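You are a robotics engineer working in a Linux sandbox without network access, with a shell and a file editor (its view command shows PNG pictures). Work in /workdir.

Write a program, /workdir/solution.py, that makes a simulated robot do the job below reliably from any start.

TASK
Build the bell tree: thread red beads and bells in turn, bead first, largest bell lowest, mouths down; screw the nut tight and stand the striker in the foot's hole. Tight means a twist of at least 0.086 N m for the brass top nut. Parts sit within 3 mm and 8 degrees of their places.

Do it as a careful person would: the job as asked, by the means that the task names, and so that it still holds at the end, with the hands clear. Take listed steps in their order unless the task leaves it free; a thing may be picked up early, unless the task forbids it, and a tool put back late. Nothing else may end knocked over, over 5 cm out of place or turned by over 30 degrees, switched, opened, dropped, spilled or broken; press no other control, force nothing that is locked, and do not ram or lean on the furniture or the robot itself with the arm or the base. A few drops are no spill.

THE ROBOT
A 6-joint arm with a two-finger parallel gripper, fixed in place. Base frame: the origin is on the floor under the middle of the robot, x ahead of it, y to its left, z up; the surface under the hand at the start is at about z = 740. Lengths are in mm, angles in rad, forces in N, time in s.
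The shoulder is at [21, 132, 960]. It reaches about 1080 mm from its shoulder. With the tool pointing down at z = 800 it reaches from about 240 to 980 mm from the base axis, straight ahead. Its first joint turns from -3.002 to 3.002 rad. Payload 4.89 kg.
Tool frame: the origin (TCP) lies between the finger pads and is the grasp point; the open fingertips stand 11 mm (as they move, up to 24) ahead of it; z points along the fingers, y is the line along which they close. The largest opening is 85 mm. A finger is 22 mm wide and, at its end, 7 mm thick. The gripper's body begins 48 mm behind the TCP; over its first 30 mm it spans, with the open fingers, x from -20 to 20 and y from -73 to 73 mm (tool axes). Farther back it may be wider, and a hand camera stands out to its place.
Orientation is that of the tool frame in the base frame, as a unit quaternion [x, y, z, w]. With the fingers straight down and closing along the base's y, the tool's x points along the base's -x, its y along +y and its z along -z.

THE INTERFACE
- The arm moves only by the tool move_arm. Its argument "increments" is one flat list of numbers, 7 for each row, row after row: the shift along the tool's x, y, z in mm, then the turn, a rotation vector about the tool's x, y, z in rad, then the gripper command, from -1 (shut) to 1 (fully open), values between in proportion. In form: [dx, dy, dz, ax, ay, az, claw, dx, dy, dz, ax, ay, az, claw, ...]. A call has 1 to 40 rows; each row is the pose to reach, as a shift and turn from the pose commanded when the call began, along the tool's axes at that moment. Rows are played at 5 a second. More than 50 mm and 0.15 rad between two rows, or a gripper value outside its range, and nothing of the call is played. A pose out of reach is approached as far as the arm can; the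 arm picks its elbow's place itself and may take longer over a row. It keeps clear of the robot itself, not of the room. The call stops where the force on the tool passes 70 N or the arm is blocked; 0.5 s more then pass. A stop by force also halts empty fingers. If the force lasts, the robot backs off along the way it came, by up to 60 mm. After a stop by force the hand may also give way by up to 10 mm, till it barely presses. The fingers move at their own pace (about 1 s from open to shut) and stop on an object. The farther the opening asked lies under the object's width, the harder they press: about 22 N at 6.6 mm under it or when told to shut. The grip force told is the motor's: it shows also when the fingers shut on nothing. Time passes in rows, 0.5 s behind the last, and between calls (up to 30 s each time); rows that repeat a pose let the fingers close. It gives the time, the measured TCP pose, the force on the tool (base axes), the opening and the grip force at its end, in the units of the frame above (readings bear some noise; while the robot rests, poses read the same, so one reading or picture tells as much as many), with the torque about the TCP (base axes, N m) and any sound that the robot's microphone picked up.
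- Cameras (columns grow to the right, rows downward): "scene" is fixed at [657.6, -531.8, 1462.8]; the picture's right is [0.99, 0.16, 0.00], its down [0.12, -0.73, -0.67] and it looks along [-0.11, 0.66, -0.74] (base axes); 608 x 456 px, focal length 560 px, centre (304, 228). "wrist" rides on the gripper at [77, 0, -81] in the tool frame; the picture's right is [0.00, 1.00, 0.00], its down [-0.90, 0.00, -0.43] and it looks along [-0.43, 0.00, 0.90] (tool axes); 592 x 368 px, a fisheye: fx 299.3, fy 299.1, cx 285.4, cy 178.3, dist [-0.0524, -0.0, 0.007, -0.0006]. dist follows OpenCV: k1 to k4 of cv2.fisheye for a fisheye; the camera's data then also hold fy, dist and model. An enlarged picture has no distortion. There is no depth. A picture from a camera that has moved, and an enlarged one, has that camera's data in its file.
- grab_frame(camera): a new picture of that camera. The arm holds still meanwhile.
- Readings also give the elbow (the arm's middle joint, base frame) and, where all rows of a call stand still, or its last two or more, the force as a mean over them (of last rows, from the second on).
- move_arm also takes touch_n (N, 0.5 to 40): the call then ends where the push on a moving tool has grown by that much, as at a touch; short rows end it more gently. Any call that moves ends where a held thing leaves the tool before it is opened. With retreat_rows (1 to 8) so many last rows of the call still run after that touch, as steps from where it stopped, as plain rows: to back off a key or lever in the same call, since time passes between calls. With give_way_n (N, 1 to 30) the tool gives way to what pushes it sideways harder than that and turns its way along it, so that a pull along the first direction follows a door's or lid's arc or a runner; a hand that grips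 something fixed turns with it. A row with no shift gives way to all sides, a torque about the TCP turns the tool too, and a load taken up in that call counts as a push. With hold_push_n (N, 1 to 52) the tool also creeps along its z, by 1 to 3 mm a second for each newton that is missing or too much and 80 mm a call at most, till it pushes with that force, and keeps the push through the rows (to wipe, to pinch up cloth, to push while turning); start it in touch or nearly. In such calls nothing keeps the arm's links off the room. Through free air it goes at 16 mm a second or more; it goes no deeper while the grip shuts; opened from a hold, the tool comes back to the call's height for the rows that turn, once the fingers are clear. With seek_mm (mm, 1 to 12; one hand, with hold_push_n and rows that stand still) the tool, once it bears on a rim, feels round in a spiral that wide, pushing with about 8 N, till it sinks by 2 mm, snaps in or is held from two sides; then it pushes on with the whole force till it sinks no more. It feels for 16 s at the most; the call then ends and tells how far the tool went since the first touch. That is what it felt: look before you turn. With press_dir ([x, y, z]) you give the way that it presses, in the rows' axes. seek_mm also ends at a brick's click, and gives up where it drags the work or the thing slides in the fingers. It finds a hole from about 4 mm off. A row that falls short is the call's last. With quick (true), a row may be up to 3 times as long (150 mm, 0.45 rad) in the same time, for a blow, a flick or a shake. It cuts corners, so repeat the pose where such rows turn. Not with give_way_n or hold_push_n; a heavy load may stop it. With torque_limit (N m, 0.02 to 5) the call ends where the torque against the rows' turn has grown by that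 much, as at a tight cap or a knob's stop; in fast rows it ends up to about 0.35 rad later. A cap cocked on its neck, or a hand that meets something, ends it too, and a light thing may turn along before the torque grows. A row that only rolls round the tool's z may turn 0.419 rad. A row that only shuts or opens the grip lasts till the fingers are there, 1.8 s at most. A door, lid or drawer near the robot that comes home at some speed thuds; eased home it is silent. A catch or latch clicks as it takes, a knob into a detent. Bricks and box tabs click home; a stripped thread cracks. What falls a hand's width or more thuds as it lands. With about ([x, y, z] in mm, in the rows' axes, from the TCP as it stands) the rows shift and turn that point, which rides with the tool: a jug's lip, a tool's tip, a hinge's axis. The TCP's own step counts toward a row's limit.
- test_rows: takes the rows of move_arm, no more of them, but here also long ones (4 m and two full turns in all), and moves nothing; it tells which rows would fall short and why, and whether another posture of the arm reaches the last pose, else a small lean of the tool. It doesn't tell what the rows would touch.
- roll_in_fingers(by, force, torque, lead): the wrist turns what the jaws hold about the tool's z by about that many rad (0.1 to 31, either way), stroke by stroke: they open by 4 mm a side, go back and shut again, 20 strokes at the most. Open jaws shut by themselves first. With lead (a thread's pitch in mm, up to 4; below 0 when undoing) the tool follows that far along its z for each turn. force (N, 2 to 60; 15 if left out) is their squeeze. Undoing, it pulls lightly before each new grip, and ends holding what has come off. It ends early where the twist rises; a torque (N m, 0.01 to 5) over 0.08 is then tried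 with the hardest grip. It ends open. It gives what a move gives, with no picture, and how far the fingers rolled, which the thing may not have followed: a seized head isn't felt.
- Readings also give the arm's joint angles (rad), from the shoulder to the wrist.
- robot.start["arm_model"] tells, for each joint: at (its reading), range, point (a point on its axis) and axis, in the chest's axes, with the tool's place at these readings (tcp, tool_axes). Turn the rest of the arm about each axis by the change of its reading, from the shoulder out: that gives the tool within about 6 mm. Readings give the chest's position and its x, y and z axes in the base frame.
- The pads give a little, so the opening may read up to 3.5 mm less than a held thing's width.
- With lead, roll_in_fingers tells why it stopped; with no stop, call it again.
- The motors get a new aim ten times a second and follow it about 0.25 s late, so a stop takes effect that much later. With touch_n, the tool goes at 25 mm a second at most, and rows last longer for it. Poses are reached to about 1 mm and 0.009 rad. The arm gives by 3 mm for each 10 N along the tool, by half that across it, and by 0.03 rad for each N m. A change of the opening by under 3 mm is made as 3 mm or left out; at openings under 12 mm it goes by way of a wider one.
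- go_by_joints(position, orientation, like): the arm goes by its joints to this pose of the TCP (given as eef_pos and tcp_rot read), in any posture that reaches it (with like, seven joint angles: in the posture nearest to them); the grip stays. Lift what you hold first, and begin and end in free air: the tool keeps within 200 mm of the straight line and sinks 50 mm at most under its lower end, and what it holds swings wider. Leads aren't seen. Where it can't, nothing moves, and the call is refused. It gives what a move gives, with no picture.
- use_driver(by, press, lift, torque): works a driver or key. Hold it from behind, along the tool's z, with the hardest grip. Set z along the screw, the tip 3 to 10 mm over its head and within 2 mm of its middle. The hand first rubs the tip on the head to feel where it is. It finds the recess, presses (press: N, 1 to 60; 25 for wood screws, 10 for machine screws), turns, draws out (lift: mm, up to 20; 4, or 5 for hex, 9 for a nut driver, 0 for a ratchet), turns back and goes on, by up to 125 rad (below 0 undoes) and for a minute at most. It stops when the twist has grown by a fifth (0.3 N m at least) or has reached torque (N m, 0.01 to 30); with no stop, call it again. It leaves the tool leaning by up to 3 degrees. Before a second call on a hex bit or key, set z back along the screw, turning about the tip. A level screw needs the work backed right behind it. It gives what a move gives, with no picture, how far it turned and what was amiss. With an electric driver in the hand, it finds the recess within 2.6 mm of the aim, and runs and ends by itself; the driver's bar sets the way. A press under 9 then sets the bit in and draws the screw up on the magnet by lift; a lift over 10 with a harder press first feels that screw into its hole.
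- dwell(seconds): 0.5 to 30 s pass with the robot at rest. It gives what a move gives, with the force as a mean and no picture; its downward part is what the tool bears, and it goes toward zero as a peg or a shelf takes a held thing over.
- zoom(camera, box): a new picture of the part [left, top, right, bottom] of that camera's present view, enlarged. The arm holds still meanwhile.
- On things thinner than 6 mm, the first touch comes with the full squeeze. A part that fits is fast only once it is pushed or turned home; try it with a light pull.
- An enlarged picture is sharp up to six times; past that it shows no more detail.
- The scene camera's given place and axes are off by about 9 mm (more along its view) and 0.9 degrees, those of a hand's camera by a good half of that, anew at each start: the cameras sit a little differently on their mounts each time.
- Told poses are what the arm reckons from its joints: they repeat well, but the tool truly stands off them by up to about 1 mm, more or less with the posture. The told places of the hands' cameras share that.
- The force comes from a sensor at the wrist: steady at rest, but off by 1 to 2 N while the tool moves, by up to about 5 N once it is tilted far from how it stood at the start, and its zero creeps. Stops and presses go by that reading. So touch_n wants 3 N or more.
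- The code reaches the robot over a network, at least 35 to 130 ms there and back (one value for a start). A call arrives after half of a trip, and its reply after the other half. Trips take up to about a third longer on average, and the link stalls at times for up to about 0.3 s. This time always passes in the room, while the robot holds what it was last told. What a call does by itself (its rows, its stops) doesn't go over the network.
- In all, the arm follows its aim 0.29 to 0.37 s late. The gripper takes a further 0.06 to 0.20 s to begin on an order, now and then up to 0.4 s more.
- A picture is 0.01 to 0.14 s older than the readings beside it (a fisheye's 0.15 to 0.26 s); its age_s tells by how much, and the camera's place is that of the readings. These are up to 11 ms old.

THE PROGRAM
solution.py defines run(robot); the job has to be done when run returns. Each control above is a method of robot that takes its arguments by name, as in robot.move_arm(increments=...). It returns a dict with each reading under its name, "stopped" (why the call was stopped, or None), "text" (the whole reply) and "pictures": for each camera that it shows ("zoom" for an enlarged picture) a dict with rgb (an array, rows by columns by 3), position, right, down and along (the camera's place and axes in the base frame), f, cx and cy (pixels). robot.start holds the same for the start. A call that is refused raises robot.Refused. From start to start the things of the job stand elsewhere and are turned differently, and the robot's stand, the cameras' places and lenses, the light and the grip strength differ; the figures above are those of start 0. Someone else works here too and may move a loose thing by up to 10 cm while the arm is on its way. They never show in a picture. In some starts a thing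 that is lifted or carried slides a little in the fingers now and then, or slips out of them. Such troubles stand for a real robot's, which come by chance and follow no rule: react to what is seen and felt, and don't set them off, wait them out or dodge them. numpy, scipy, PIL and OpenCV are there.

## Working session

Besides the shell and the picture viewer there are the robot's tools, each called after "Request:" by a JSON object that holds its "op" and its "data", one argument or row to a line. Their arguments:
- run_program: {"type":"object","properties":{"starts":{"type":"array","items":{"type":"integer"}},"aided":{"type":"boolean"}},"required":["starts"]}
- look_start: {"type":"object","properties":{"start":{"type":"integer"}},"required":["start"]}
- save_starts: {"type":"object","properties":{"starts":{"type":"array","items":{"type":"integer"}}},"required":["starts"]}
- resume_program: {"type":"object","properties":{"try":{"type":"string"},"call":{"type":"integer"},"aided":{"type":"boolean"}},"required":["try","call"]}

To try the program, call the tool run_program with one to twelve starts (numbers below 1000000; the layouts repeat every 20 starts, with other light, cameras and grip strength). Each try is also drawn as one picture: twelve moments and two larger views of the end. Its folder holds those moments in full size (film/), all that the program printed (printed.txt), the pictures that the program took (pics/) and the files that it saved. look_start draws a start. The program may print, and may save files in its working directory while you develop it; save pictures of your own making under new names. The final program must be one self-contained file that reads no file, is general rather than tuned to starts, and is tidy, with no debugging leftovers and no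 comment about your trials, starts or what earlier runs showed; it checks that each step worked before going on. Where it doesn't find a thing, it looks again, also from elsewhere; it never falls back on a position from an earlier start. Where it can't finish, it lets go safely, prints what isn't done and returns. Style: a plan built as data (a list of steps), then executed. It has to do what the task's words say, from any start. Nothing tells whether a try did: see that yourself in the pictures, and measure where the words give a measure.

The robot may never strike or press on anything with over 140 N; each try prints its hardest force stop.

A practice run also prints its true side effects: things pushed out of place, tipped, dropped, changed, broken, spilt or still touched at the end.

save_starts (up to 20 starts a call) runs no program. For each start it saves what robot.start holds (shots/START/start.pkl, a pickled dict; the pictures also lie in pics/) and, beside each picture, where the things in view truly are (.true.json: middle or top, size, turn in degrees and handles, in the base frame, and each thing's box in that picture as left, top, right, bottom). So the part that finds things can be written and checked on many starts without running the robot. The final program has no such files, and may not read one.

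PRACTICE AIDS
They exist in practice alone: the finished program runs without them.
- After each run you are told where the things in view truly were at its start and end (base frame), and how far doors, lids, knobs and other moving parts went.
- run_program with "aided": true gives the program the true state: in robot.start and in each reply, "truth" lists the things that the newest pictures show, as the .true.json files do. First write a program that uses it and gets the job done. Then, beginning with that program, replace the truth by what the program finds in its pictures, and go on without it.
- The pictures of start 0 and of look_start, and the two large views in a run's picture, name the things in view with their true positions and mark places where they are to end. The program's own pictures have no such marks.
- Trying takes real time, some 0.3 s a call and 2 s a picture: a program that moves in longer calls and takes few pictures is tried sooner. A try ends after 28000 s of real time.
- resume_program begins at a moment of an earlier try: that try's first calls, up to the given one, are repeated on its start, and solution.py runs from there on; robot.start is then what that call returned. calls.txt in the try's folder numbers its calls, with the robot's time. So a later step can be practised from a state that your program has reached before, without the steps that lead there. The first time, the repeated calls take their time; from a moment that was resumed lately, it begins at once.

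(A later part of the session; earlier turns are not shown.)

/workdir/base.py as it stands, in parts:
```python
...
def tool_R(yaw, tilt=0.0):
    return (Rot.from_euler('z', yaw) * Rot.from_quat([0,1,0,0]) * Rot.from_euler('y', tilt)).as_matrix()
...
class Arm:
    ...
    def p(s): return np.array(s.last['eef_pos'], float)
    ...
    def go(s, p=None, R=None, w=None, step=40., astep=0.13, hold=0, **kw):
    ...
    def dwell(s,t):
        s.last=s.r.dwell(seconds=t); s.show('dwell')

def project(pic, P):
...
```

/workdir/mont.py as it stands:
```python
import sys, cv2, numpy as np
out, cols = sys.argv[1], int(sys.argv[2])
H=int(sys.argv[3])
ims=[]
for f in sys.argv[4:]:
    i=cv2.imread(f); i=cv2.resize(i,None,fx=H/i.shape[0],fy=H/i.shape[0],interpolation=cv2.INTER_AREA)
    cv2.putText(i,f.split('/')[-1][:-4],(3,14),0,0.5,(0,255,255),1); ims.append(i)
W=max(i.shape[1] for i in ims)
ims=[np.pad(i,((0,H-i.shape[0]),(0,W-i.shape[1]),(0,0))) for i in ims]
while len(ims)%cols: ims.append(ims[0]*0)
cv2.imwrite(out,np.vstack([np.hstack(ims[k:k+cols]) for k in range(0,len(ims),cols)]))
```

```bash
cd /workdir; grep -v 'F \[-\?0\.., -\?0\.., -\?[01]\..\] .* \[\]$' runs/006_start0/printed.txt | head -75 | cut -c1-330 | sed 's/M \[[^]]*\]//'; python3 mont.py m.png 7 270 runs/006_start0/pics/*zoom.png
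```

```text
===== red spacer bead
go 9.2 cmd [698. -75. 784.] err [-0.3 -0.3  0.2] rot [ 0 -2  0] F [0.4, -0.3, 0.4]  w 18.0 21.8 ['mean force: [-0.01, -0.14, 0.22]']
go 21.8 cmd [744.  72. 893.] err [ 0.1  0.  -0.1] rot [ 0 -2  0] F [-0.4, 0.1, 0.1]  w 32.7 0.0 ['mean force: [-0.1, 0.16, 0.2]', 'heard: thud']
[('red spacer bead', [744.0, 72.0, 776.0], 0), ('red spacer bead', [698.0, -140.0, 768.0], 0), ('red spacer bead', [698.0, -205.0, 768.0], 0), ('red spacer bead', [633.0, -75.0, 768.0], 0), ('red spacer bead', [633.0, -140.0, 768.0], 0), ('red spacer bead', [633.0, -205.0, 768.0], 0)]
===== largest chime bell
go 31.4 cmd [708.  300.  779.3] err [ 0.3 -0.3  0. ] rot [ 2 -2  0] F [0.1, -0.2, -0.6]  w 56.7 21.5 ['mean force: [0.06, -0.08, -0.08]']
go 44.6 cmd [744.  72. 893.] err [ 0.   0.2 -0.1] rot [ 2 -2  0] F [0.2, 0.0, -0.2]  w 72.9 0.0 ['mean force: [0.0, -0.09, -0.14]', 'heard: thud']
[('largest chime bell', [744.0, 72.0, 783.0], 0)]
===== red spacer bead
go 53.9 cmd [ 698. -140.  784.] err [0.2 0.1 0.1] rot [ 2 -2  0] F [-0.2, 0.0, -0.2]  w 18.0 22.0 ['mean force: [-0.27, 0.07, -0.1]']
go 67.0 cmd [744.  72. 893.] err [0.4 0.2 0.2] rot [ 2 -2  0] F [-0.4, -0.5, 0.3]  w 32.7 0.1 ['mean force: [-0.21, -0.41, 0.11]']
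[('red spacer bead', [744.0, 72.0, 803.0], 0), ('red spacer bead', [698.0, -205.0, 768.0], 0), ('red spacer bead', [633.0, -75.0, 768.0], 0), ('red spacer bead', [633.0, -140.0, 768.0], 0), ('red spacer bead', [633.0, -205.0, 768.0], 0)]
===== large chime bell
go 76.2 cmd [796.  210.  780.3] err [-0.2  0.3  0.5] rot [ 2 -2  0] F [0.0, 0.4, -0.3]  w 51.6 21.8 ['mean force: [-0.36, 0.27, -0.06]']
go 88.9 cmd [744.  72. 893.] err [ 0.1  0.1 -0.2] rot [ 2 -2  0] F [-0.1, 0.0, 0.3]  w 68.4 0.0 ['mean force: [-0.08, -0.19, -0.14]']
[('large chime bell', [744.0, 72.0, 810.0], 0)]
===== red spacer bead
go 100.4 cmd [ 698. -205.  784.] err [-0.1 -0.2  0.1] rot [ 2 -2  0] F [-0.4, -0.1, 0.0]  w 18.0 21.8 ['mean force: [-0.25, -0.21, -0.07]']
go 113.8 cmd [744.  72. 893.] err [ 0.2 -0.2  0.4] rot [ 2 -2  0] F [-0.2, -0.2, -0.3]  w 32.7 0.1 ['mean force: [-0.19, 0.06, -0.03]']
[('red spacer bead', [744.0, 71.0, 830.0], 0), ('red spacer bead', [633.0, -75.0, 768.0], 0), ('red spacer bead', [633.0, -140.0, 768.0], 0), ('red spacer bead', [633.0, -205.0, 768.0], 0)]
===== broad chime bell
go 124.8 cmd [620.  210.  781.4] err [-0.3  0.1  0. ] rot [ 2 -2  0] F [-0.2, -0.3, 0.4]  w 46.5 21.2 ['mean force: [-0.33, -0.37, 0.22]']
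go 137.8 cmd [744.  72. 893.] err [0.2 0.1 0.1] rot [ 2 -2  0] F [-0.3, 0.5, 0.1]  w 62.4 0.0 ['mean force: [-0.22, 0.19, 0.08]']
[('broad chime bell', [745.0, 72.0, 837.0], 0)]
===== red spacer bead
go 146.9 cmd [633. -75. 784.] err [ 0.  -0.5 -0.3] rot [ 2 -2  0] F [-0.2, 0.0, -0.1]  w 18.0 21.9 ['mean force: [-0.3, -0.07, 0.13]']
go 161.3 cmd [744.  72. 893.] err [0.  0.1 0.6] rot [ 2 -2  0] F [-0.5, 0.3, 0.3]  w 32.7 0.2 ['mean force: [-0.38, 0.06, 0.26]']
[('red spacer bead', [744.0, 71.0, 830.0], 0), ('red spacer bead', [744.0, 72.0, 857.0], 0), ('red spacer bead', [633.0, -140.0, 768.0], 0), ('red spacer bead', [633.0, -205.0, 768.0], 0)]
===== narrow chime bell
go 172.5 cmd [796.  300.  782.1] err [ 0.  -0.1 -0.1] rot [ 2 -2  0] F [-0.6, -0.4, 0.3]  w 41.1 21.8 ['mean force: [-0.28, -0.3, 0.23]']
go 185.6 cmd [744.  72. 893.] err [0.3 0.1 0.2] rot [ 2 -2  0] F [0.0, -0.3, 0.2]  w 57.3 0.0 ['mean force: [-0.25, 0.0, 0.17]']
[('narrow chime bell', [744.0, 72.0, 864.0], 0)]
===== red spacer bead
go 195.0 cmd [ 633. -140.  784.] err [ 0.3 -0.1  0.2] rot [ 2 -2  0] F [-0.8, 0.1, 0.1]  w 18.0 21.7 ['mean force: [-0.66, 0.35, -0.21]']
go 207.9 cmd [744.  72. 893.] err [ 0.3 -0.4  6.3] rot [2 0 0] F [-0.2, -0.3, 0.2]  w 18.0 21.3 ["stopped in row 8: the force on the tool changed by as much as was asked; the commanded pose now lies on the row's line, as far along as the tool got"]
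go 209.8 cmd [744.3  71.6 899.3] err [0.1 0.  0. ] rot [ 0 -2  0] F [-0.5, -0.5, -0.3]  w 32.7 0.0 ['mean force: [-0.14, -0.22, -0.33]']
[('red spacer bead', [744.0, 72.0, 857.0], 0), ('red spacer bead', [744.0, 72.0, 884.0], 0), ('red spacer bead', [633.0, -205.0, 768.0], 0)]
===== little chime bell
go 217.7 cmd [630.  266.  782.7] err [0.  0.7 1.4] rot [-2 -2  0] F [-1.3, 0.6, 3.3]  w 57.3 0.5 []
go 219.9 cmd [630.  266.  782.7] err [-0.2  0.1 -0.4] rot [-4 -2 -2] F [-0.1, 0.1, 0.2]  w 0.0 17.9 ['mean force: [-0.4, -0.12, 0.82]']
go 227.3 cmd [744.   72.  931.7] err [ 0.1  0.3 28.9] rot [-4 -2 -2] F [-0.3, 0.5, -0.2]  w 0.0 17.1 ["stopped in row 4: the force on the tool changed by as much as was asked; the commanded pose now lies on the row's line, as far along as the tool got"]
go 244.6 cmd [744.1  72.3 960.6] err [-0.7 -2.5 -0.1] rot [ 0 -6  0] F [1.7, -0.2, 5.5]  w 0.0 17.8 ['mean force: [1.22, 0.16, 5.46]', 'the tool went since the first touch: [-0.5, -2.7, -0.1]']
go 245.8 cmd [743.4  69.8 893. ] err [ 0.  -0.2 67.6] rot [0 6 0] F [-0.4, 0.2, 0.7]  w 0.0 18.1 ["stopped in row 2: the force on the tool changed by as much as was asked; the commanded pose now lies on the row's line, as far along as the tool got"]
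go 248.1 cmd [743.4  69.6 960.6] err [-1.5  0.1  0.4] rot [-2  0  0] F [-0.7, 0.1, -0.4]  w 51.9 0.0 ['mean force: [-0.42, 0.02, -0.24]']
[('little chime bell', [646.0, 214.0, 768.0], 0)]
===== red spacer bead
go 257.7 cmd [ 633. -205.  784.] err [-0.9  0.3 -1. ] rot [2 0 0] F [-0.3, -0.4, 0.2]  w 18.0 22.5 ['mean force: [-0.32, -0.18, 0.03]']
go 267.9 cmd [744.  72. 933.] err [-0.7  0.4 18.4] rot [2 0 0] F [-0.6, 0.4, -0.5]  w 18.0 21.4 ["stopped in row 8: the force on the tool changed by as much as was asked; the commanded pose now lies on the row's line, as far along as the tool got"]
go 277.8 cmd [743.3  72.4 951.4] err [ -0.8  -3.4 -32.5] rot [10 -8  4] F [0.6, 3.6, -1.0]  w 18.0 21.6 ['mean force: [-0.63, -0.69, 3.78]', 'the tool went since the first touch: [-0.7, -2.9, 0.7]', 'stopped in row 3: it sank and bears again, or is held from two sides; the commanded pose is now the measured 
go 279.0 cmd [742.5  69.  893. ] err [ 0.6  1.5 25.1] rot [0 0 0] F [-1.0, 3.4, 0.7]  w 18.0 22.4 ["stopped in row 2: the force on the tool changed by as much as was asked; the commanded pose now lies on the row's line, as far along as the tool got"]
go 280.9 cmd [743.1  70.5 918.1] err [-0.7 -2.1  0. ] rot [0 0 0] F [-0.4, 0.4, -0.5]  w 32.7 0.0 ['mean force: [-0.46, 0.79, -0.29]']
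[('red spacer bead', [744.0, 72.0, 884.0], 0), ('red spacer bead', [745.0, 71.0, 904.0], 0)]
===== smallest chime bell
go 289.8 cmd [708.  210.  783.2] err [-0.4 -2.7  0.2] rot [-2  2 -4] F [-0.3, 0.3, 0.3]  w 30.9 22.4 ['mean force: [-0.36, 0.18, 0.03]']
go 297.5 cmd [744.   71.  932.2] err [ 0.3 -1.9 16.3] rot [-2  0 -4] F [-0.5, 0.5, 0.2]  w 30.9 21.9 ["stopped in row 9: the force on the tool changed by as much as was asked; the commanded pose now lies on the row's line, as far along as the tool got"]
go 303.7 cmd [744.3  69.1 948.5] err [ -0.3   2.  -22.7] rot [ 0 -4  0] F [-0.3, 0.3, 1.2]  w 30.9 21.6 ['mean force: [-0.17, 1.31, 3.03]', 'the tool went since the first touch: [0.1, 1.6, -22.6]', 'stopped in row 3: it sank and bears again, or is held from two sides; the commanded pose is now the measured 
go 304.9 cmd [744.   71.1 893. ] err [ 0.1  0.1 32.8] rot [0 0 0] F [-0.4, 0.2, 1.3]  w 30.9 21.8 ["stopped in row 2: the force on the tool changed by as much as was asked; the commanded pose now lies on the row's line, as far along as the tool got"]
go 306.8 cmd [744.1  71.2 925.8] err [0. 0. 0.] rot [0 0 0] F [-0.4, 0.1, -0.5]  w 47.7 0.1 ['mean force: [-0.37, 0.04, -0.2]']
[('smallest chime bell', [745.0, 71.0, 910.0], 0)]
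===== brass top nut
go 316.0 cmd [766. -95. 784.] err [-0.2 -0.7 -0.7] rot [-2 -4 -4] F [-0.7, -0.1, -0.2]  w 18.9 21.8 ['mean force: [-0.56, 0.09, 0.08]']
go 323.7 cmd [744.  71. 955.] err [-0.3  0.6  3.8] rot [-2 -4 -4] F [0.1, 0.6, -0.1]  w 18.9 22.0 ["stopped in row 7: the force on the tool changed by as much as was asked; the commanded pose now lies on the row's line, as far along as the tool got"]
roll 385.5 cmd [743.7  71.6 958.8] err [ 0.3 -0.4 -3.2] rot [   15   -10 -2800] F [-0.5, 0.1, -0.7]  w 29.1 0.0 ['mean force: [-0.51, 0.02, -0.71]', 'fingers rolled: 18.5', 'strokes: 7']
t: 385.5
eef_pos: [744.0, 71.2, 955.6]
tcp_rot: [0.986, 0.168, 0.003, 0.003]
contact_force: [-0.5, 0.1, -0.7]
mean force: [-0.51, 0.02, -0.71]
moment: [-0.01, -0.06, 0.01]
width: 29.1
finger_force: 0.0
joint angles: [-0.091, 0.503, 0.0, 1.421, 1.932, 1.574, 2.714]
elbow: [265.1, -11.9, 1331.8]
chest position: [-0.0, -0.2, 960.0]
chest axes: [[1.0, 0.0, 0.0], [0.0, 1.0, 0.0], [0.0, 0.0, 1.0]]
```

View /workdir/m.png

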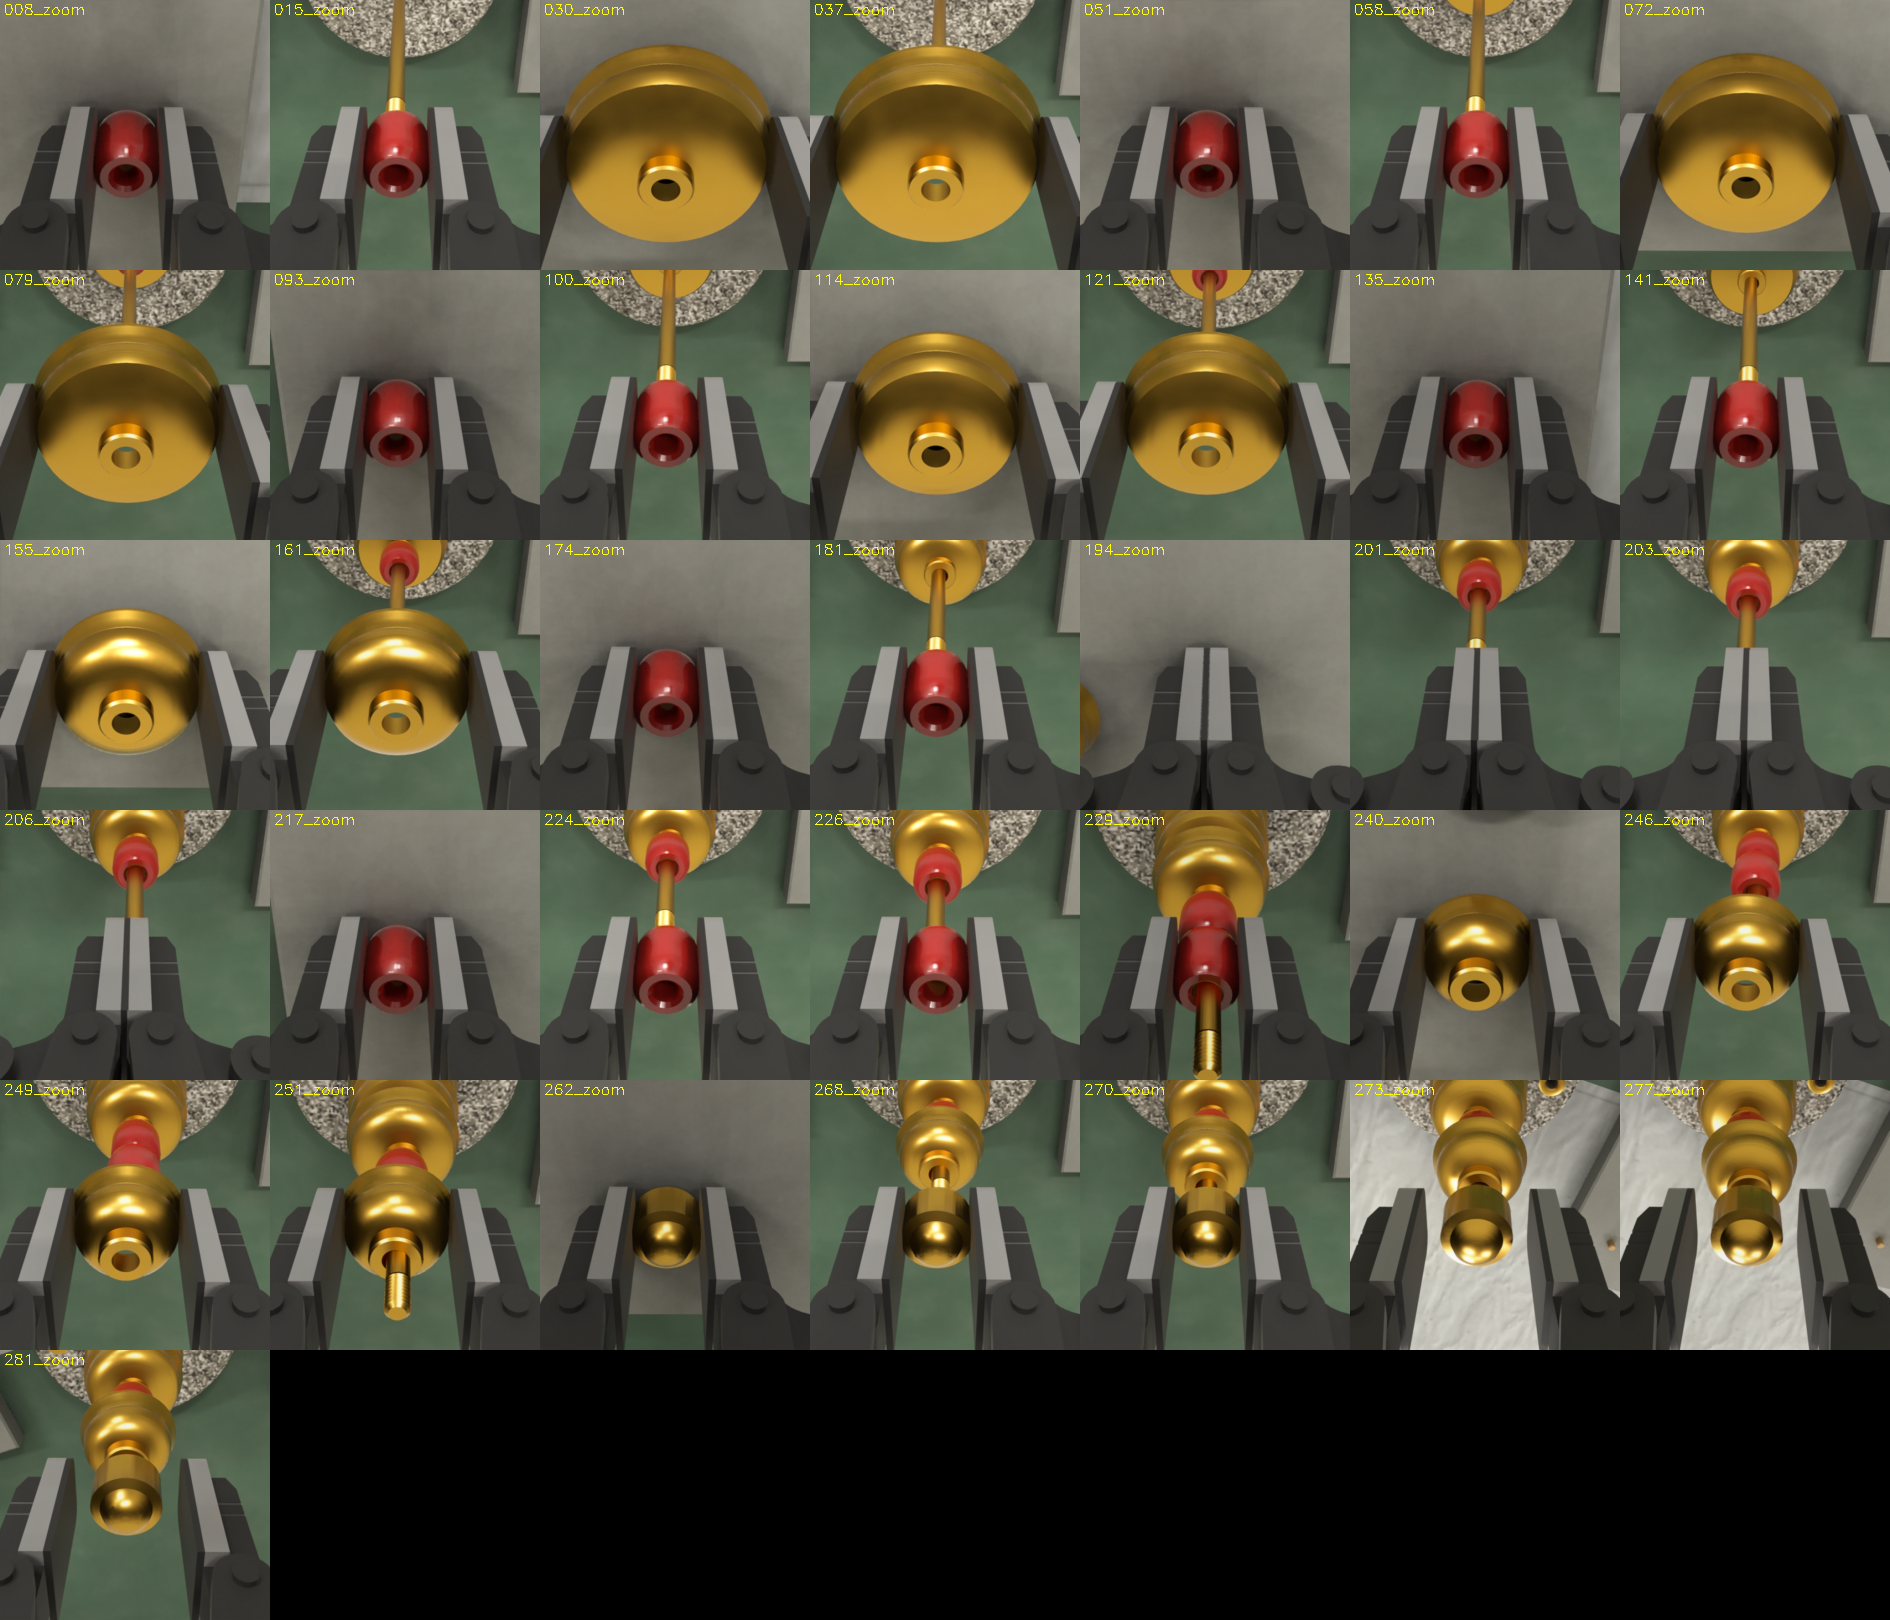

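```bash
cd /workdir; cat base.py > solution.py; cat >> solution.py <<'E'

def run(robot):
    a = Arm(robot)
    T = robot.start['truth']
    pos = {t['name']: np.array(t['centre']) for t in T}
    log=[]
    def zoom(tag,pts,margin=8):
        g=robot.grab_frame(camera='wrist'); pic=g['pictures']['wrist']
        uv=project(pic,np.array(pts,float)); lo,hi=uv.min(0)-margin,uv.max(0)+margin
        box=[int(max(0,lo[0])),int(max(0,lo[1])),int(min(592,hi[0])),int(min(368,hi[1]))]
        z=robot.zoom(camera='wrist',box=box)
        log.append(dict(tag=tag,pic=pic,zoom=z['pictures']['zoom'],p=a.p,R=a.R,q=a.last['joint angles'],truth=g['truth'],box=box,w=a.last['width']))
    st = pos['bell tree stand']; yaw=np.arctan2(st[1],st[0]); f=np.array([np.cos(yaw),np.sin(yaw),0]); s=np.array([-f[1],f[0],0])
    S=np.array([st[0],st[1],0]); Z=np.array([0,0,1.])
    ring=lambda c,r,z:[[c[0]+r*np.cos(t),c[1]+r*np.sin(t),z] for t in np.arange(0,6.3,.4)]
    pts=ring(st,66,766)+[[st[0],st[1],937]]
    a.go([a.p[0],a.p[1],1040])
    a.go(S-40*f+1040*Z,tool_R(yaw)); a.dwell(.5); zoom('survey',ring(st,200,760))
    for d,l,z,dy,t in [(0,0,985,0,0),(0,0,985,1.5,0),(0,0,985,-1.5,0),(0,0,985,-2.4,0),(0,0,1040,0,0),(30,0,1000,0,0.35),(-40,40,965,0,0),(-40,-40,965,0,0),(-80,0,930,0,-0.5),(-80,0,860,0,0)]:
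        a.go(S+d*f+l*s+z*Z,tool_R(yaw+dy,t)); a.dwell(.5); zoom('cal',pts)
    a.go(S-80*f+985*Z)
    for n in ['largest chime bell','little chime bell','red spacer bead','brass top nut','wooden striker']:
        if n not in pos: continue
        P=pos[n]; 
        a.go([P[0],P[1],985]);
        if n in('largest chime bell','brass top nut'): zoom('board',ring(P-f*(0 if 'bell' in n else 60)-s*45,150,760))
        a.go([P[0],P[1],830 if 'str' not in n else 890]); zoom(n,ring(P,40,758)+ring(P,30,778 if 'str' not in n else 840))
        a.go([P[0],P[1],985])
    pickle.dump(log,open('log.pkl','wb'))
E
```

```text
(no output)
```

Request:
{"op": "run_program", "data": {
  "starts": [1,5,12,19],
  "aided": true
}}

```text
start 1: the program ran to its end; ended at 67 s after 75 calls; force stops 0; side effects: none; picture: runs/007_start1/film.png
truly, at the start (base frame, mm): bell tree stand middle [571.0, 8.0, 838.0], turned -97.0 degrees; red spacer bead middle [598.0, -125.0, 768.0], turned -90.0 degrees; largest chime bell middle [589.0, 260.0, 768.0], turned -81.0 degrees; red spacer bead middle [598.0, -190.0, 768.0], turned -90.0 degrees; large chime bell middle [690.0, 184.0, 768.0], turned -81.0 degrees; red spacer bead middle [598.0, -255.0, 768.0], turned -90.0 degrees; broad chime bell middle [516.0, 157.0, 768.0], turned -81.0 degrees; red spacer bead middle [533.0, -125.0, 768.0], turned -90.0 degrees; narrow chime bell middle [676.0, 273.0, 768.0], turned -81.0 degrees; red spacer bead middle [533.0, -190.0, 768.0], turned -90.0 degrees; little chime bell middle [502.0, 246.0, 768.0], turned -81.0 degrees; red spacer bead middle [533.0, -255.0, 768.0], turned -90.0 degrees; smallest chime bell middle [603.0, 171.0, 768.0], turned -81.0 degrees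; wooden striker middle [666.0, -235.0, 791.0], turned -90.0 degrees; brass top nut middle [666.0, -145.0, 767.0], turned -90.0 degrees; bead board middle [598.0, -190.0, 752.0], turned -90.0 degrees
truly, at the end (base frame, mm): bell tree stand middle [571.0, 8.0, 838.0], turned -97.0 degrees; red spacer bead middle [598.0, -125.0, 768.0], turned -90.0 degrees; largest chime bell middle [589.0, 260.0, 768.0], turned -81.0 degrees; red spacer bead middle [598.0, -190.0, 768.0], turned -90.0 degrees; large chime bell middle [690.0, 184.0, 768.0], turned -81.0 degrees; red spacer bead middle [598.0, -255.0, 768.0], turned -90.0 degrees; broad chime bell middle [516.0, 157.0, 768.0], turned -81.0 degrees; red spacer bead middle [533.0, -125.0, 768.0], turned -90.0 degrees; narrow chime bell middle [676.0, 273.0, 768.0], turned -81.0 degrees; red spacer bead middle [533.0, -190.0, 768.0], turned -90.0 degrees; little chime bell middle [502.0, 246.0, 768.0], turned -81.0 degrees; red spacer bead middle [533.0, -255.0, 768.0], turned -90.0 degrees; smallest chime bell middle [603.0, 171.0, 768.0], turned -81.0 degrees; wooden striker middle [666.0, -235.0, 791.0], turned -90.0 degrees; brass top nut middle [666.0, -145.0, 767.0], turned -90.0 degrees; bead board middle [598.0, -190.0, 752.0], turned -90.0 degrees
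']
go 36.1 cmd [491.    6.9 930. ] err [ 0.2 -0.1  0.6] rot [-2 -3  0] F [-0.4, -0.4, 0.1] M [0.07, -0.09, 0.03] w 85.1 0.1 []
dwell 37.2 cmd [491.    6.9 930. ] err [ 0.4 -0.2  0.7] rot [-2 -3  0] F [-0.4, -0.2, 0.0] M [0.05, -0.09, 0.01] w 85.1 0.1 ['mean force: [-0.04, -0.4, 0.27]']
go 38.8 cmd [491.    6.9 860. ] err [0.2 0.2 0.6] rot [ 0  0 -2] F [-0.1, 0.0, -0.6] M [0.02, -0.02, 0.01] w 85.1 0.2 []
dwell 39.9 cmd [491.    6.9 860. ] err [0.3 0.1 0.9] rot [ 0 -4  0] F [0.0, 0.1, -0.3] M [0.0, 0.0, 0.01] w 85.1 0.0 ['mean force: [0.03, 0.21, -0.18]']
go 41.7 cmd [491.    6.9 985. ] err [-0.  -0.1  0.1] rot [ 0 -4  0] F [0.1, -0.6, -0.4] M [0.09, 0.01, -0.01] w 85.1 0.1 []
go 43.9 cmd [589. 260. 985.] err [ 0.6 -0.4  0.4] rot [ 0 -2  0] F [0.2, -0.3, 0.1] M [0.06, 0.03, 0.0] w 85.1 0.1 []
go 45.5 cmd [589. 260. 830.] err [ 0.7 -0.1  1. ] rot [ 2 -2  0] F [0.0, -0.3, 0.0] M [0.06, 0.0, 0.0] w 85.1 0.1 []
go 47.2 cmd [589. 260. 985.] err [ 0.4 -0.3  0.8] rot [ 2 -4  0] F [0.0, -0.1, -0.8] M [0.01, 0.0, -0.01] w 85.1 0.0 []
go 48.6 cmd [502. 246. 985.] err [0.6 0.2 0.4] rot [ 2 -6 -2] F [0.0, 0.4, -0.1] M [-0.05, 0.01, 0.01] w 85.1 0.0 []
go 50.1 cmd [502. 246. 830.] err [ 1.  -0.4  0.1] rot [0 0 0] F [0.1, 0.6, -0.4] M [-0.07, 0.0, 0.01] w 85.1 0.1 []
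go 51.7 cmd [502. 246. 985.] err [ 0.5 -0.3  0.5] rot [ 2 -4  0] F [0.2, 0.2, -1.0] M [-0.03, 0.03, -0.02] w 85.1 0.0 []
go 55.0 cmd [ 533. -255.  985.] err [ 0.1 -0.6  0.3] rot [ 4 -2  0] F [0.5, 0.3, -0.8] M [-0.05, 0.06, -0.01] w 85.1 0.0 []
go 56.5 cmd [ 533. -255.  830.] err [ 0.1 -0.3  0.3] rot [ 2 -2  0] F [0.9, -0.3, -0.3] M [0.05, 0.11, 0.01] w 85.1 0.1 []
go 58.1 cmd [ 533. -255.  985.] err [ 0.1 -0.2  0.5] rot [-2 -4  0] F [0.1, 0.1, -0.5] M [0.0, 0.01, -0.01] w 85.1 0.0 []
go 60.0 cmd [ 666. -145.  985.] err [ 0.2 -0.1  0.4] rot [ 0 -2  0] F [0.2, -0.5, -0.1] M [0.07, 0.02, 0.0] w 85.1 0.1 []
go 61.7 cmd [ 666. -145.  830.] err [0.8 0.1 0.7] rot [ 0 -2  0] F [-0.4, -0.4, -0.6] M [0.06, -0.06, 0.01] w 85.1 0.1 []
go 63.3 cmd [ 666. -145.  985.] err [0.2 0.3 0.9] rot [ 0 -4  0] F [-0.1, 0.4, -0.5] M [-0.05, -0.01, 0.0] w 85.1 0.0 []
go 64.6 cmd [ 666. -235.  985.] err [ 0.  -1.   0.3] rot [ 4 -2  0] F [-0.7, -0.6, -0.3] M [0.09, -0.08, 0.0] w 85.1 0.1 []
go 65.8 cmd [ 666. -235.  890.] err [-0.2 -0.6  0.2] rot [ 2 -2  0] F [-0.6, 0.3, 0.1] M [-0.04, -0.09, 0.01] w 85.1 0.1 []
go 67.3 cmd [ 666. -235.  985.] err [ 0.  -0.4  0.2] rot [ 0 -4  0] F [0.2, 0.5, -0.4] M [-0.07, 0.03, -0.01] w 85.1 0.2 []

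start 5: the program ran to its end; ended at 75 s after 75 calls; force stops 0; side effects: none; picture: runs/007_start5/film.png
truly, at the start (base frame, mm): bell tree stand middle [420.0, 654.0, 838.0], turned -36.0 degrees; red spacer bead middle [511.0, 547.0, 768.0], turned -45.0 degrees; largest chime bell middle [244.0, 814.0, 768.0], turned -43.0 degrees; red spacer bead middle [557.0, 501.0, 768.0], turned -45.0 degrees; large chime bell middle [370.0, 817.0, 768.0], turned -43.0 degrees; red spacer bead middle [603.0, 455.0, 768.0], turned -45.0 degrees; broad chime bell middle [250.0, 689.0, 768.0], turned -43.0 degrees; red spacer bead middle [465.0, 501.0, 768.0], turned -45.0 degrees; narrow chime bell middle [304.0, 879.0, 768.0], turned -43.0 degrees; red spacer bead middle [511.0, 455.0, 768.0], turned -45.0 degrees; little chime bell middle [184.0, 750.0, 768.0], turned -43.0 degrees; red spacer bead middle [557.0, 409.0, 768.0], turned -45.0 degrees; smallest chime bell middle [310.0, 753.0, 768.0], turned -43.0 degrees; wooden striker middle [637.0, 517.0, 791.0], turned -45.0 degrees; brass top nut middle [573.0, 581.0, 767.0], turned -45.0 degrees; bead board middle [557.0, 501.0, 752.0], turned -45.0 degrees
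truly, at the end (base frame, mm): bell tree stand middle [420.0, 654.0, 838.0], turned -36.0 degrees; red spacer bead middle [511.0, 547.0, 768.0], turned -45.0 degrees; largest chime bell middle [244.0, 814.0, 768.0], turned -43.0 degrees; red spacer bead middle [557.0, 501.0, 768.0], turned -45.0 degrees; large chime bell middle [370.0, 817.0, 768.0], turned -43.0 degrees; red spacer bead middle [603.0, 455.0, 768.0], turned -45.0 degrees; broad chime bell middle [250.0, 689.0, 768.0], turned -43.0 degrees; red spacer bead middle [465.0, 501.0, 768.0], turned -45.0 degrees; narrow chime bell middle [304.0, 879.0, 768.0], turned -43.0 degrees; red spacer bead middle [511.0, 455.0, 768.0], turned -45.0 degrees; little chime bell middle [184.0, 750.0, 768.0], turned -43.0 degrees; red spacer bead middle [557.0, 409.0, 768.0], turned -45.0 degrees; smallest chime bell middle [310.0, 753.0, 768.0], turned -43.0 degrees; wooden striker middle [637.0, 517.0, 791.0], turned -45.0 degrees; brass top nut middle [573.0, 581.0, 767.0], turned -45.0 degrees; bead board middle [557.0, 501.0, 752.0], turned -45.0 degrees
 1 -3] F [0.2, 0.1, -0.1] M [-0.03, 0.04, 0.01] w 85.1 0.0 ['mean force: [0.1, 0.22, -0.22]']
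go 39.2 cmd [376.8 586.7 930. ] err [-0.3  0.4  0.1] rot [ 0 -4 -6] F [1.1, 0.4, 0.2] M [-0.09, 0.16, 0.09] w 85.1 0.0 []
dwell 40.3 cmd [376.8 586.7 930. ] err [-0.1  0.5  0. ] rot [ 0 -4 -6] F [1.0, 0.3, 0.3] M [-0.09, 0.16, 0.08] w 85.1 0.1 ['mean force: [0.97, 0.32, 0.41]']
go 42.1 cmd [376.8 586.7 860. ] err [-0.3  0.  -0.4] rot [2 1 3] F [0.0, 0.0, 0.5] M [-0.01, 0.01, 0.02] w 85.1 0.1 []
dwell 43.2 cmd [376.8 586.7 860. ] err [-0.1  0.1 -0.2] rot [2 1 3] F [-0.2, 0.2, 0.7] M [-0.01, -0.02, 0.02] w 85.1 0.0 ['mean force: [-0.05, 0.11, 0.68]']
go 45.1 cmd [376.8 586.7 985. ] err [-0.1  0.4 -0.2] rot [4 0 3] F [0.1, 0.2, -0.3] M [-0.04, 0.01, -0.01] w 85.1 0.0 []
go 48.2 cmd [244. 814. 985.] err [ 1.2 -0.2  1.2] rot [2 1 3] F [0.0, -0.1, 0.0] M [0.02, 0.0, 0.0] w 85.1 0.1 []
go 50.2 cmd [244. 814. 830.] err [ 0.6 -0.1  0.2] rot [2 1 3] F [0.1, 0.0, 0.8] M [0.0, 0.03, 0.02] w 85.1 0.1 []
go 52.1 cmd [244. 814. 985.] err [0.5 0.1 0.1] rot [4 0 3] F [0.0, -0.2, -0.1] M [0.04, 0.01, -0.01] w 85.1 0.1 []
go 53.5 cmd [184. 750. 985.] err [0.7 0.2 0. ] rot [4 0 3] F [0.3, 0.4, 0.4] M [-0.05, 0.05, 0.02] w 85.1 0.0 []
go 56.0 cmd [184. 750. 830.] err [-0.2  0.6  0.8] rot [2 1 3] F [0.2, 0.1, 0.2] M [0.0, 0.04, 0.02] w 85.1 0.1 []
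go 57.9 cmd [184. 750. 985.] err [-0.6  0.1  0.3] rot [4 0 3] F [0.2, -0.2, 0.1] M [0.03, 0.02, 0.0] w 85.1 0.0 []
go 61.3 cmd [557. 409. 985.] err [-0.1 -0.4  0.3] rot [4 0 3] F [0.3, 0.5, 0.4] M [-0.09, 0.05, 0.01] w 85.1 0.1 []
go 62.9 cmd [557. 409. 830.] err [-0.2  0.3  0. ] rot [2 1 3] F [0.0, 0.3, 0.3] M [-0.03, 0.01, 0.03] w 85.1 0.2 []
go 64.8 cmd [557. 409. 985.] err [-0.1  0.   0.6] rot [ 4 -3  3] F [0.2, 0.4, -0.2] M [-0.04, 0.05, 0.0] w 85.1 0.1 []
go 66.6 cmd [573. 581. 985.] err [-0.5 -0.4  0.3] rot [0 0 3] F [0.2, -0.3, 0.2] M [0.04, 0.04, 0.01] w 85.1 0.0 []
go 68.5 cmd [573. 581. 830.] err [0.1 0.  0.1] rot [2 1 3] F [0.1, -0.1, 0.0] M [0.01, 0.02, 0.01] w 85.1 0.1 []
go 70.3 cmd [573. 581. 985.] err [-0.1  0.   0.4] rot [4 0 3] F [-0.1, -0.2, -0.1] M [0.02, 0.0, -0.01] w 85.1 0.0 []
go 71.7 cmd [637. 517. 985.] err [-0.2 -0.2  0.1] rot [4 0 3] F [-0.3, 0.5, 0.2] M [-0.08, -0.03, 0.02] w 85.1 0.1 []
go 73.1 cmd [637. 517. 890.] err [0.  0.  0.4] rot [2 1 3] F [0.1, 0.2, 0.1] M [-0.02, 0.03, 0.01] w 85.1 0.1 []
go 74.8 cmd [637. 517. 985.] err [-0.3 -0.8  0.4] rot [4 0 3] F [-0.1, -0.3, -0.3] M [0.03, 0.0, 0.0] w 85.1 0.0 []

start 12: the program ran to its end; ended at 68 s after 75 calls; force stops 0; side effects: none; picture: runs/007_start12/film.png
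truly, at the start (base frame, mm): bell tree stand middle [745.0, -43.0, 838.0], turned -85.0 degrees; red spacer bead middle [699.0, -173.0, 768.0], turned -92.0 degrees; largest chime bell middle [718.0, 205.0, 768.0], turned -82.0 degrees; red spacer bead middle [697.0, -238.0, 768.0], turned -92.0 degrees; large chime bell middle [818.0, 129.0, 768.0], turned -82.0 degrees; red spacer bead middle [694.0, -303.0, 768.0], turned -92.0 degrees; broad chime bell middle [644.0, 103.0, 768.0], turned -82.0 degrees; red spacer bead middle [634.0, -170.0, 768.0], turned -92.0 degrees; narrow chime bell middle [805.0, 218.0, 768.0], turned -82.0 degrees; red spacer bead middle [632.0, -235.0, 768.0], turned -92.0 degrees; little chime bell middle [631.0, 192.0, 768.0], turned -82.0 degrees; red spacer bead middle [629.0, -300.0, 768.0], turned -92.0 degrees; smallest chime bell middle [731.0, 116.0, 768.0], turned -82.0 degrees; wooden striker middle [763.0, -286.0, 791.0], turned -92.0 degrees; brass top nut middle [767.0, -196.0, 767.0], turned -92.0 degrees
truly, at the end (base frame, mm): bell tree stand middle [745.0, -43.0, 838.0], turned -85.0 degrees; red spacer bead middle [699.0, -173.0, 768.0], turned -92.0 degrees; largest chime bell middle [718.0, 205.0, 768.0], turned -82.0 degrees; red spacer bead middle [697.0, -238.0, 768.0], turned -92.0 degrees; large chime bell middle [818.0, 129.0, 768.0], turned -82.0 degrees; red spacer bead middle [694.0, -303.0, 768.0], turned -92.0 degrees; broad chime bell middle [644.0, 103.0, 768.0], turned -82.0 degrees; red spacer bead middle [634.0, -170.0, 768.0], turned -92.0 degrees; narrow chime bell middle [805.0, 218.0, 768.0], turned -82.0 degrees; red spacer bead middle [632.0, -235.0, 768.0], turned -92.0 degrees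; little chime bell middle [631.0, 192.0, 768.0], turned -82.0 degrees; red spacer bead middle [629.0, -300.0, 768.0], turned -92.0 degrees; smallest chime bell middle [731.0, 116.0, 768.0], turned -82.0 degrees; wooden striker middle [763.0, -286.0, 791.0], turned -92.0 degrees; brass top nut middle [767.0, -196.0, 767.0], turned -92.0 degrees; bead board middle [697.0, -238.0, 752.0], turned -92.0 degrees
an force: [0.51, 0.18, 0.2]']
go 37.1 cmd [665.1 -38.4 930. ] err [-0.   0.1  0.5] rot [ 1 -4 -2] F [-1.0, -0.5, 1.1] M [0.04, -0.05, 0.06] w 85.1 0.1 []
dwell 38.2 cmd [665.1 -38.4 930. ] err [-0.  -0.   0.2] rot [ 3 -2 -2] F [-1.0, -0.6, 1.4] M [0.07, -0.04, 0.08] w 85.1 0.0 ['mean force: [-0.9, -0.41, 1.32]']
go 39.8 cmd [665.1 -38.4 860. ] err [-0.8 -0.   0.1] rot [-2 -2  0] F [-0.1, 0.0, -0.2] M [0.0, -0.02, 0.03] w 85.1 0.0 []
dwell 40.9 cmd [665.1 -38.4 860. ] err [-0.8 -0.1  0.3] rot [-2 -4  0] F [0.3, -0.3, 0.2] M [0.04, 0.05, 0.03] w 85.1 0.1 ['mean force: [0.14, -0.33, 0.05]']
go 42.5 cmd [665.1 -38.4 985. ] err [ 0.2 -0.3  0.6] rot [ 2 -2  0] F [0.1, -0.2, -0.3] M [0.03, 0.03, -0.01] w 85.1 0.1 []
go 44.6 cmd [718. 205. 985.] err [-0.2  0.8  0.3] rot [-2  2 -2] F [-0.3, -0.3, -0.2] M [0.02, -0.03, 0.0] w 85.1 0.1 []
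go 46.2 cmd [718. 205. 830.] err [0.4 0.1 0.4] rot [2 0 0] F [-0.3, 0.0, 0.0] M [0.0, -0.03, 0.01] w 85.1 0.0 []
go 47.8 cmd [718. 205. 985.] err [-0.4  0.3  0.3] rot [2 0 0] F [-0.1, -1.0, 0.2] M [0.13, 0.0, -0.01] w 85.1 0.2 []
go 49.1 cmd [631. 192. 985.] err [-0.3 -0.1 -0.2] rot [ 2 -2  0] F [0.1, -0.5, 0.2] M [0.07, 0.02, 0.0] w 85.1 0.0 []
go 50.6 cmd [631. 192. 830.] err [0.5 0.2 0.3] rot [2 0 0] F [0.1, -0.4, 0.4] M [0.06, -0.01, 0.01] w 85.1 0.0 []
go 52.2 cmd [631. 192. 985.] err [-0.6  0.2  0.1] rot [ 2 -2  0] F [-0.4, -0.2, 0.8] M [0.02, -0.03, -0.01] w 85.1 0.0 []
go 55.6 cmd [ 629. -300.  985.] err [-0.5  0.   0.2] rot [4 0 0] F [0.2, 0.1, -0.1] M [0.0, 0.04, 0.0] w 85.1 0.1 []
go 57.1 cmd [ 629. -300.  830.] err [-0.3 -0.7 -0.3] rot [2 2 0] F [0.2, -0.6, 0.0] M [0.08, 0.03, 0.0] w 85.1 0.0 []
go 58.7 cmd [ 629. -300.  985.] err [ 0.1 -0.2  0.6] rot [ 0 -2  0] F [-0.2, -0.2, 0.1] M [0.03, -0.02, -0.01] w 85.1 0.1 []
go 60.4 cmd [ 767. -196.  985.] err [ 0.   0.8 -0.1] rot [ 0  4 -2] F [-0.3, -0.8, -0.2] M [0.1, -0.04, 0.01] w 85.1 0.1 []
go 62.0 cmd [ 767. -196.  830.] err [0.2 0.  0.2] rot [2 2 0] F [0.2, -0.3, 0.5] M [0.04, 0.02, 0.01] w 85.1 0.2 []
go 63.6 cmd [ 767. -196.  985.] err [ 0.1 -0.1  0.2] rot [2 0 0] F [0.1, -0.4, -0.1] M [0.04, 0.01, 0.0] w 85.1 0.1 []
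go 64.9 cmd [ 763. -286.  985.] err [-0.2  0.  -0.1] rot [4 0 0] F [0.1, -0.8, 0.1] M [0.11, 0.03, -0.01] w 85.1 0.0 []
go 66.2 cmd [ 763. -286.  890.] err [ 0.2 -0.1  0.2] rot [2 2 0] F [0.4, -0.4, 0.0] M [0.07, 0.06, -0.01] w 85.1 0.0 []
go 67.6 cmd [ 763. -286.  985.] err [0.3 0.1 0. ] rot [0 0 0] F [0.1, -0.8, 0.4] M [0.11, 0.02, -0.01] w 85.1 0.1 []

start 19: the program ran to its end; ended at 71 s after 75 calls; force stops 0; side effects: none; picture: runs/007_start19/film.png
truly, at the start (base frame, mm): bell tree stand middle [579.0, 62.0, 838.0], turned -81.0 degrees; red spacer bead middle [598.0, -75.0, 768.0], turned -90.0 degrees; largest chime bell middle [608.0, 300.0, 768.0], turned -90.0 degrees; red spacer bead middle [598.0, -140.0, 768.0], turned -90.0 degrees; large chime bell middle [696.0, 210.0, 768.0], turned -90.0 degrees; red spacer bead middle [598.0, -205.0, 768.0], turned -90.0 degrees; broad chime bell middle [520.0, 210.0, 768.0], turned -90.0 degrees; red spacer bead middle [533.0, -75.0, 768.0], turned -90.0 degrees; narrow chime bell middle [696.0, 300.0, 768.0], turned -90.0 degrees; red spacer bead middle [533.0, -140.0, 768.0], turned -90.0 degrees; little chime bell middle [520.0, 300.0, 768.0], turned -90.0 degrees; red spacer bead middle [533.0, -205.0, 768.0], turned -90.0 degrees; smallest chime bell middle [608.0, 210.0, 768.0], turned -90.0 degrees; wooden striker middle [666.0, -185.0, 791.0], turned -90.0 degrees; brass top nut middle [666.0, -95.0, 767.0], turned -90.0 degrees; bell board middle [608.0, 255.0, 749.0], turned -90.0 degrees
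truly, at the end (base frame, mm): bell tree stand middle [579.0, 62.0, 838.0], turned -81.0 degrees; red spacer bead middle [598.0, -75.0, 768.0], turned -90.0 degrees; largest chime bell middle [608.0, 300.0, 768.0], turned -90.0 degrees; red spacer bead middle [598.0, -140.0, 768.0], turned -90.0 degrees; large chime bell middle [696.0, 210.0, 768.0], turned -90.0 degrees; red spacer bead middle [598.0, -205.0, 768.0], turned -90.0 degrees; broad chime bell middle [520.0, 210.0, 768.0], turned -90.0 degrees; red spacer bead middle [533.0, -75.0, 768.0], turned -90.0 degrees; narrow chime bell middle [696.0, 300.0, 768.0], turned -90.0 degrees; red spacer bead middle [533.0, -140.0, 768.0], turned -90.0 degrees; little chime bell middle [520.0, 300.0, 768.0], turned -90.0 degrees; red spacer bead middle [533.0, -205.0, 768.0], turned -90.0 degrees; smallest chime bell middle [608.0, 210.0, 768.0], turned -90.0 degrees; wooden striker middle [666.0, -185.0, 791.0], turned -90.0 degrees; brass top nut middle [666.0, -95.0, 767.0], turned -90.0 degrees; bead board middle [598.0, -140.0, 752.0], turned -90.0 degrees
.32, 0.52, -0.33]']
go 35.3 cmd [499.5  53.5 930. ] err [ 0.1 -0.2  0.3] rot [1 0 3] F [-0.1, 0.6, 0.5] M [-0.07, 0.01, 0.01] w 85.0 0.0 []
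dwell 36.4 cmd [499.5  53.5 930. ] err [ 0.1 -0.4  0.3] rot [1 2 3] F [-0.3, 0.7, 0.2] M [-0.09, -0.03, -0.01] w 85.0 0.0 ['mean force: [-0.11, 0.61, 0.33]']
go 38.0 cmd [499.5  53.5 860. ] err [-0.5  0.2  0.1] rot [0 0 1] F [-0.2, 0.1, -0.7] M [-0.02, -0.03, 0.01] w 85.0 0.0 []
dwell 39.0 cmd [499.5  53.5 860. ] err [-0.4  0.1  0.3] rot [0 0 1] F [0.0, 0.2, -0.4] M [-0.04, 0.01, 0.02] w 85.0 0.0 ['mean force: [-0.03, -0.02, -0.42]']
go 40.6 cmd [499.5  53.5 985. ] err [-0.3 -0.3 -0.2] rot [ 0 -2  1] F [-0.4, 0.4, -0.5] M [-0.07, -0.03, 0.0] w 85.0 0.1 []
go 43.6 cmd [608. 300. 985.] err [ 0.4 -1.   0.1] rot [0 0 1] F [-0.4, 0.3, -0.2] M [-0.05, -0.07, 0.01] w 85.0 0.1 []
go 45.2 cmd [608. 300. 830.] err [ 0.2 -1.5  0.4] rot [0 0 1] F [0.3, 0.2, -0.4] M [-0.05, 0.06, 0.01] w 85.0 0.0 []
go 47.6 cmd [608. 300. 985.] err [ 0.6 -0.5  0.1] rot [0 0 1] F [-0.2, 0.1, -1.3] M [-0.02, -0.03, 0.0] w 85.0 0.0 []
go 48.9 cmd [520. 300. 985.] err [ 0.5 -0.3 -0.3] rot [ 0 -4  1] F [0.2, -0.2, -0.3] M [0.03, 0.03, 0.01] w 85.0 0.1 []
go 50.4 cmd [520. 300. 830.] err [-0.2 -0.6  0.2] rot [0 0 1] F [0.1, -0.3, 0.0] M [0.03, 0.01, 0.0] w 85.0 0.1 []
go 52.0 cmd [520. 300. 985.] err [-0.1 -0.8 -0.1] rot [ 2 -2  1] F [-0.3, -0.1, -0.3] M [0.0, -0.04, 0.0] w 85.0 0.0 []
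go 55.4 cmd [ 533. -205.  985.] err [-0.8 -0.4 -0.4] rot [2 0 1] F [-0.9, 0.4, -0.5] M [-0.06, -0.11, 0.0] w 85.0 0.1 []
go 56.9 cmd [ 533. -205.  830.] err [-0.5 -0.4 -0.3] rot [0 0 1] F [-0.3, 0.1, -0.1] M [-0.03, -0.04, 0.01] w 85.0 0.0 []
go 58.5 cmd [ 533. -205.  985.] err [-0.8 -0.4 -0.1] rot [-2 -2  1] F [-0.4, 0.2, -1.2] M [-0.04, -0.05, -0.01] w 85.0 0.0 []
go 61.0 cmd [666. -95. 985.] err [-0.8 -1.   0.4] rot [0 0 1] F [-1.0, 0.1, -0.3] M [-0.02, -0.15, 0.0] w 85.0 0.0 []
go 62.6 cmd [666. -95. 830.] err [-0.7 -0.6 -0.3] rot [0 0 1] F [0.2, 0.3, -0.1] M [-0.04, 0.02, 0.01] w 85.0 0.0 []
go 65.1 cmd [666. -95. 985.] err [-0.6 -1.  -0.2] rot [0 0 1] F [-0.6, 0.6, -0.3] M [-0.1, -0.08, -0.01] w 85.0 0.1 []
go 67.2 cmd [ 666. -185.  985.] err [-0.5 -0.4 -0.7] rot [0 0 1] F [0.0, 1.1, -0.5] M [-0.15, 0.01, 0.01] w 85.0 0.1 []
go 69.4 cmd [ 666. -185.  890.] err [-0.9 -0.2 -0.1] rot [0 0 1] F [-0.3, 0.4, -0.5] M [-0.06, -0.04, 0.02] w 85.0 0.0 []
go 70.8 cmd [ 666. -185.  985.] err [-0.4 -0.4  0.5] rot [ 0 -2  1] F [-0.1, 0.0, -0.2] M [-0.02, -0.02, 0.0] w 85.0 0.1 []
```

```bash
cd /workdir; ls runs
```

```text
002_start1
003_start0
004_start0
005_start0
006_start0
007_start1
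007_start12
007_start19
007_start5
```

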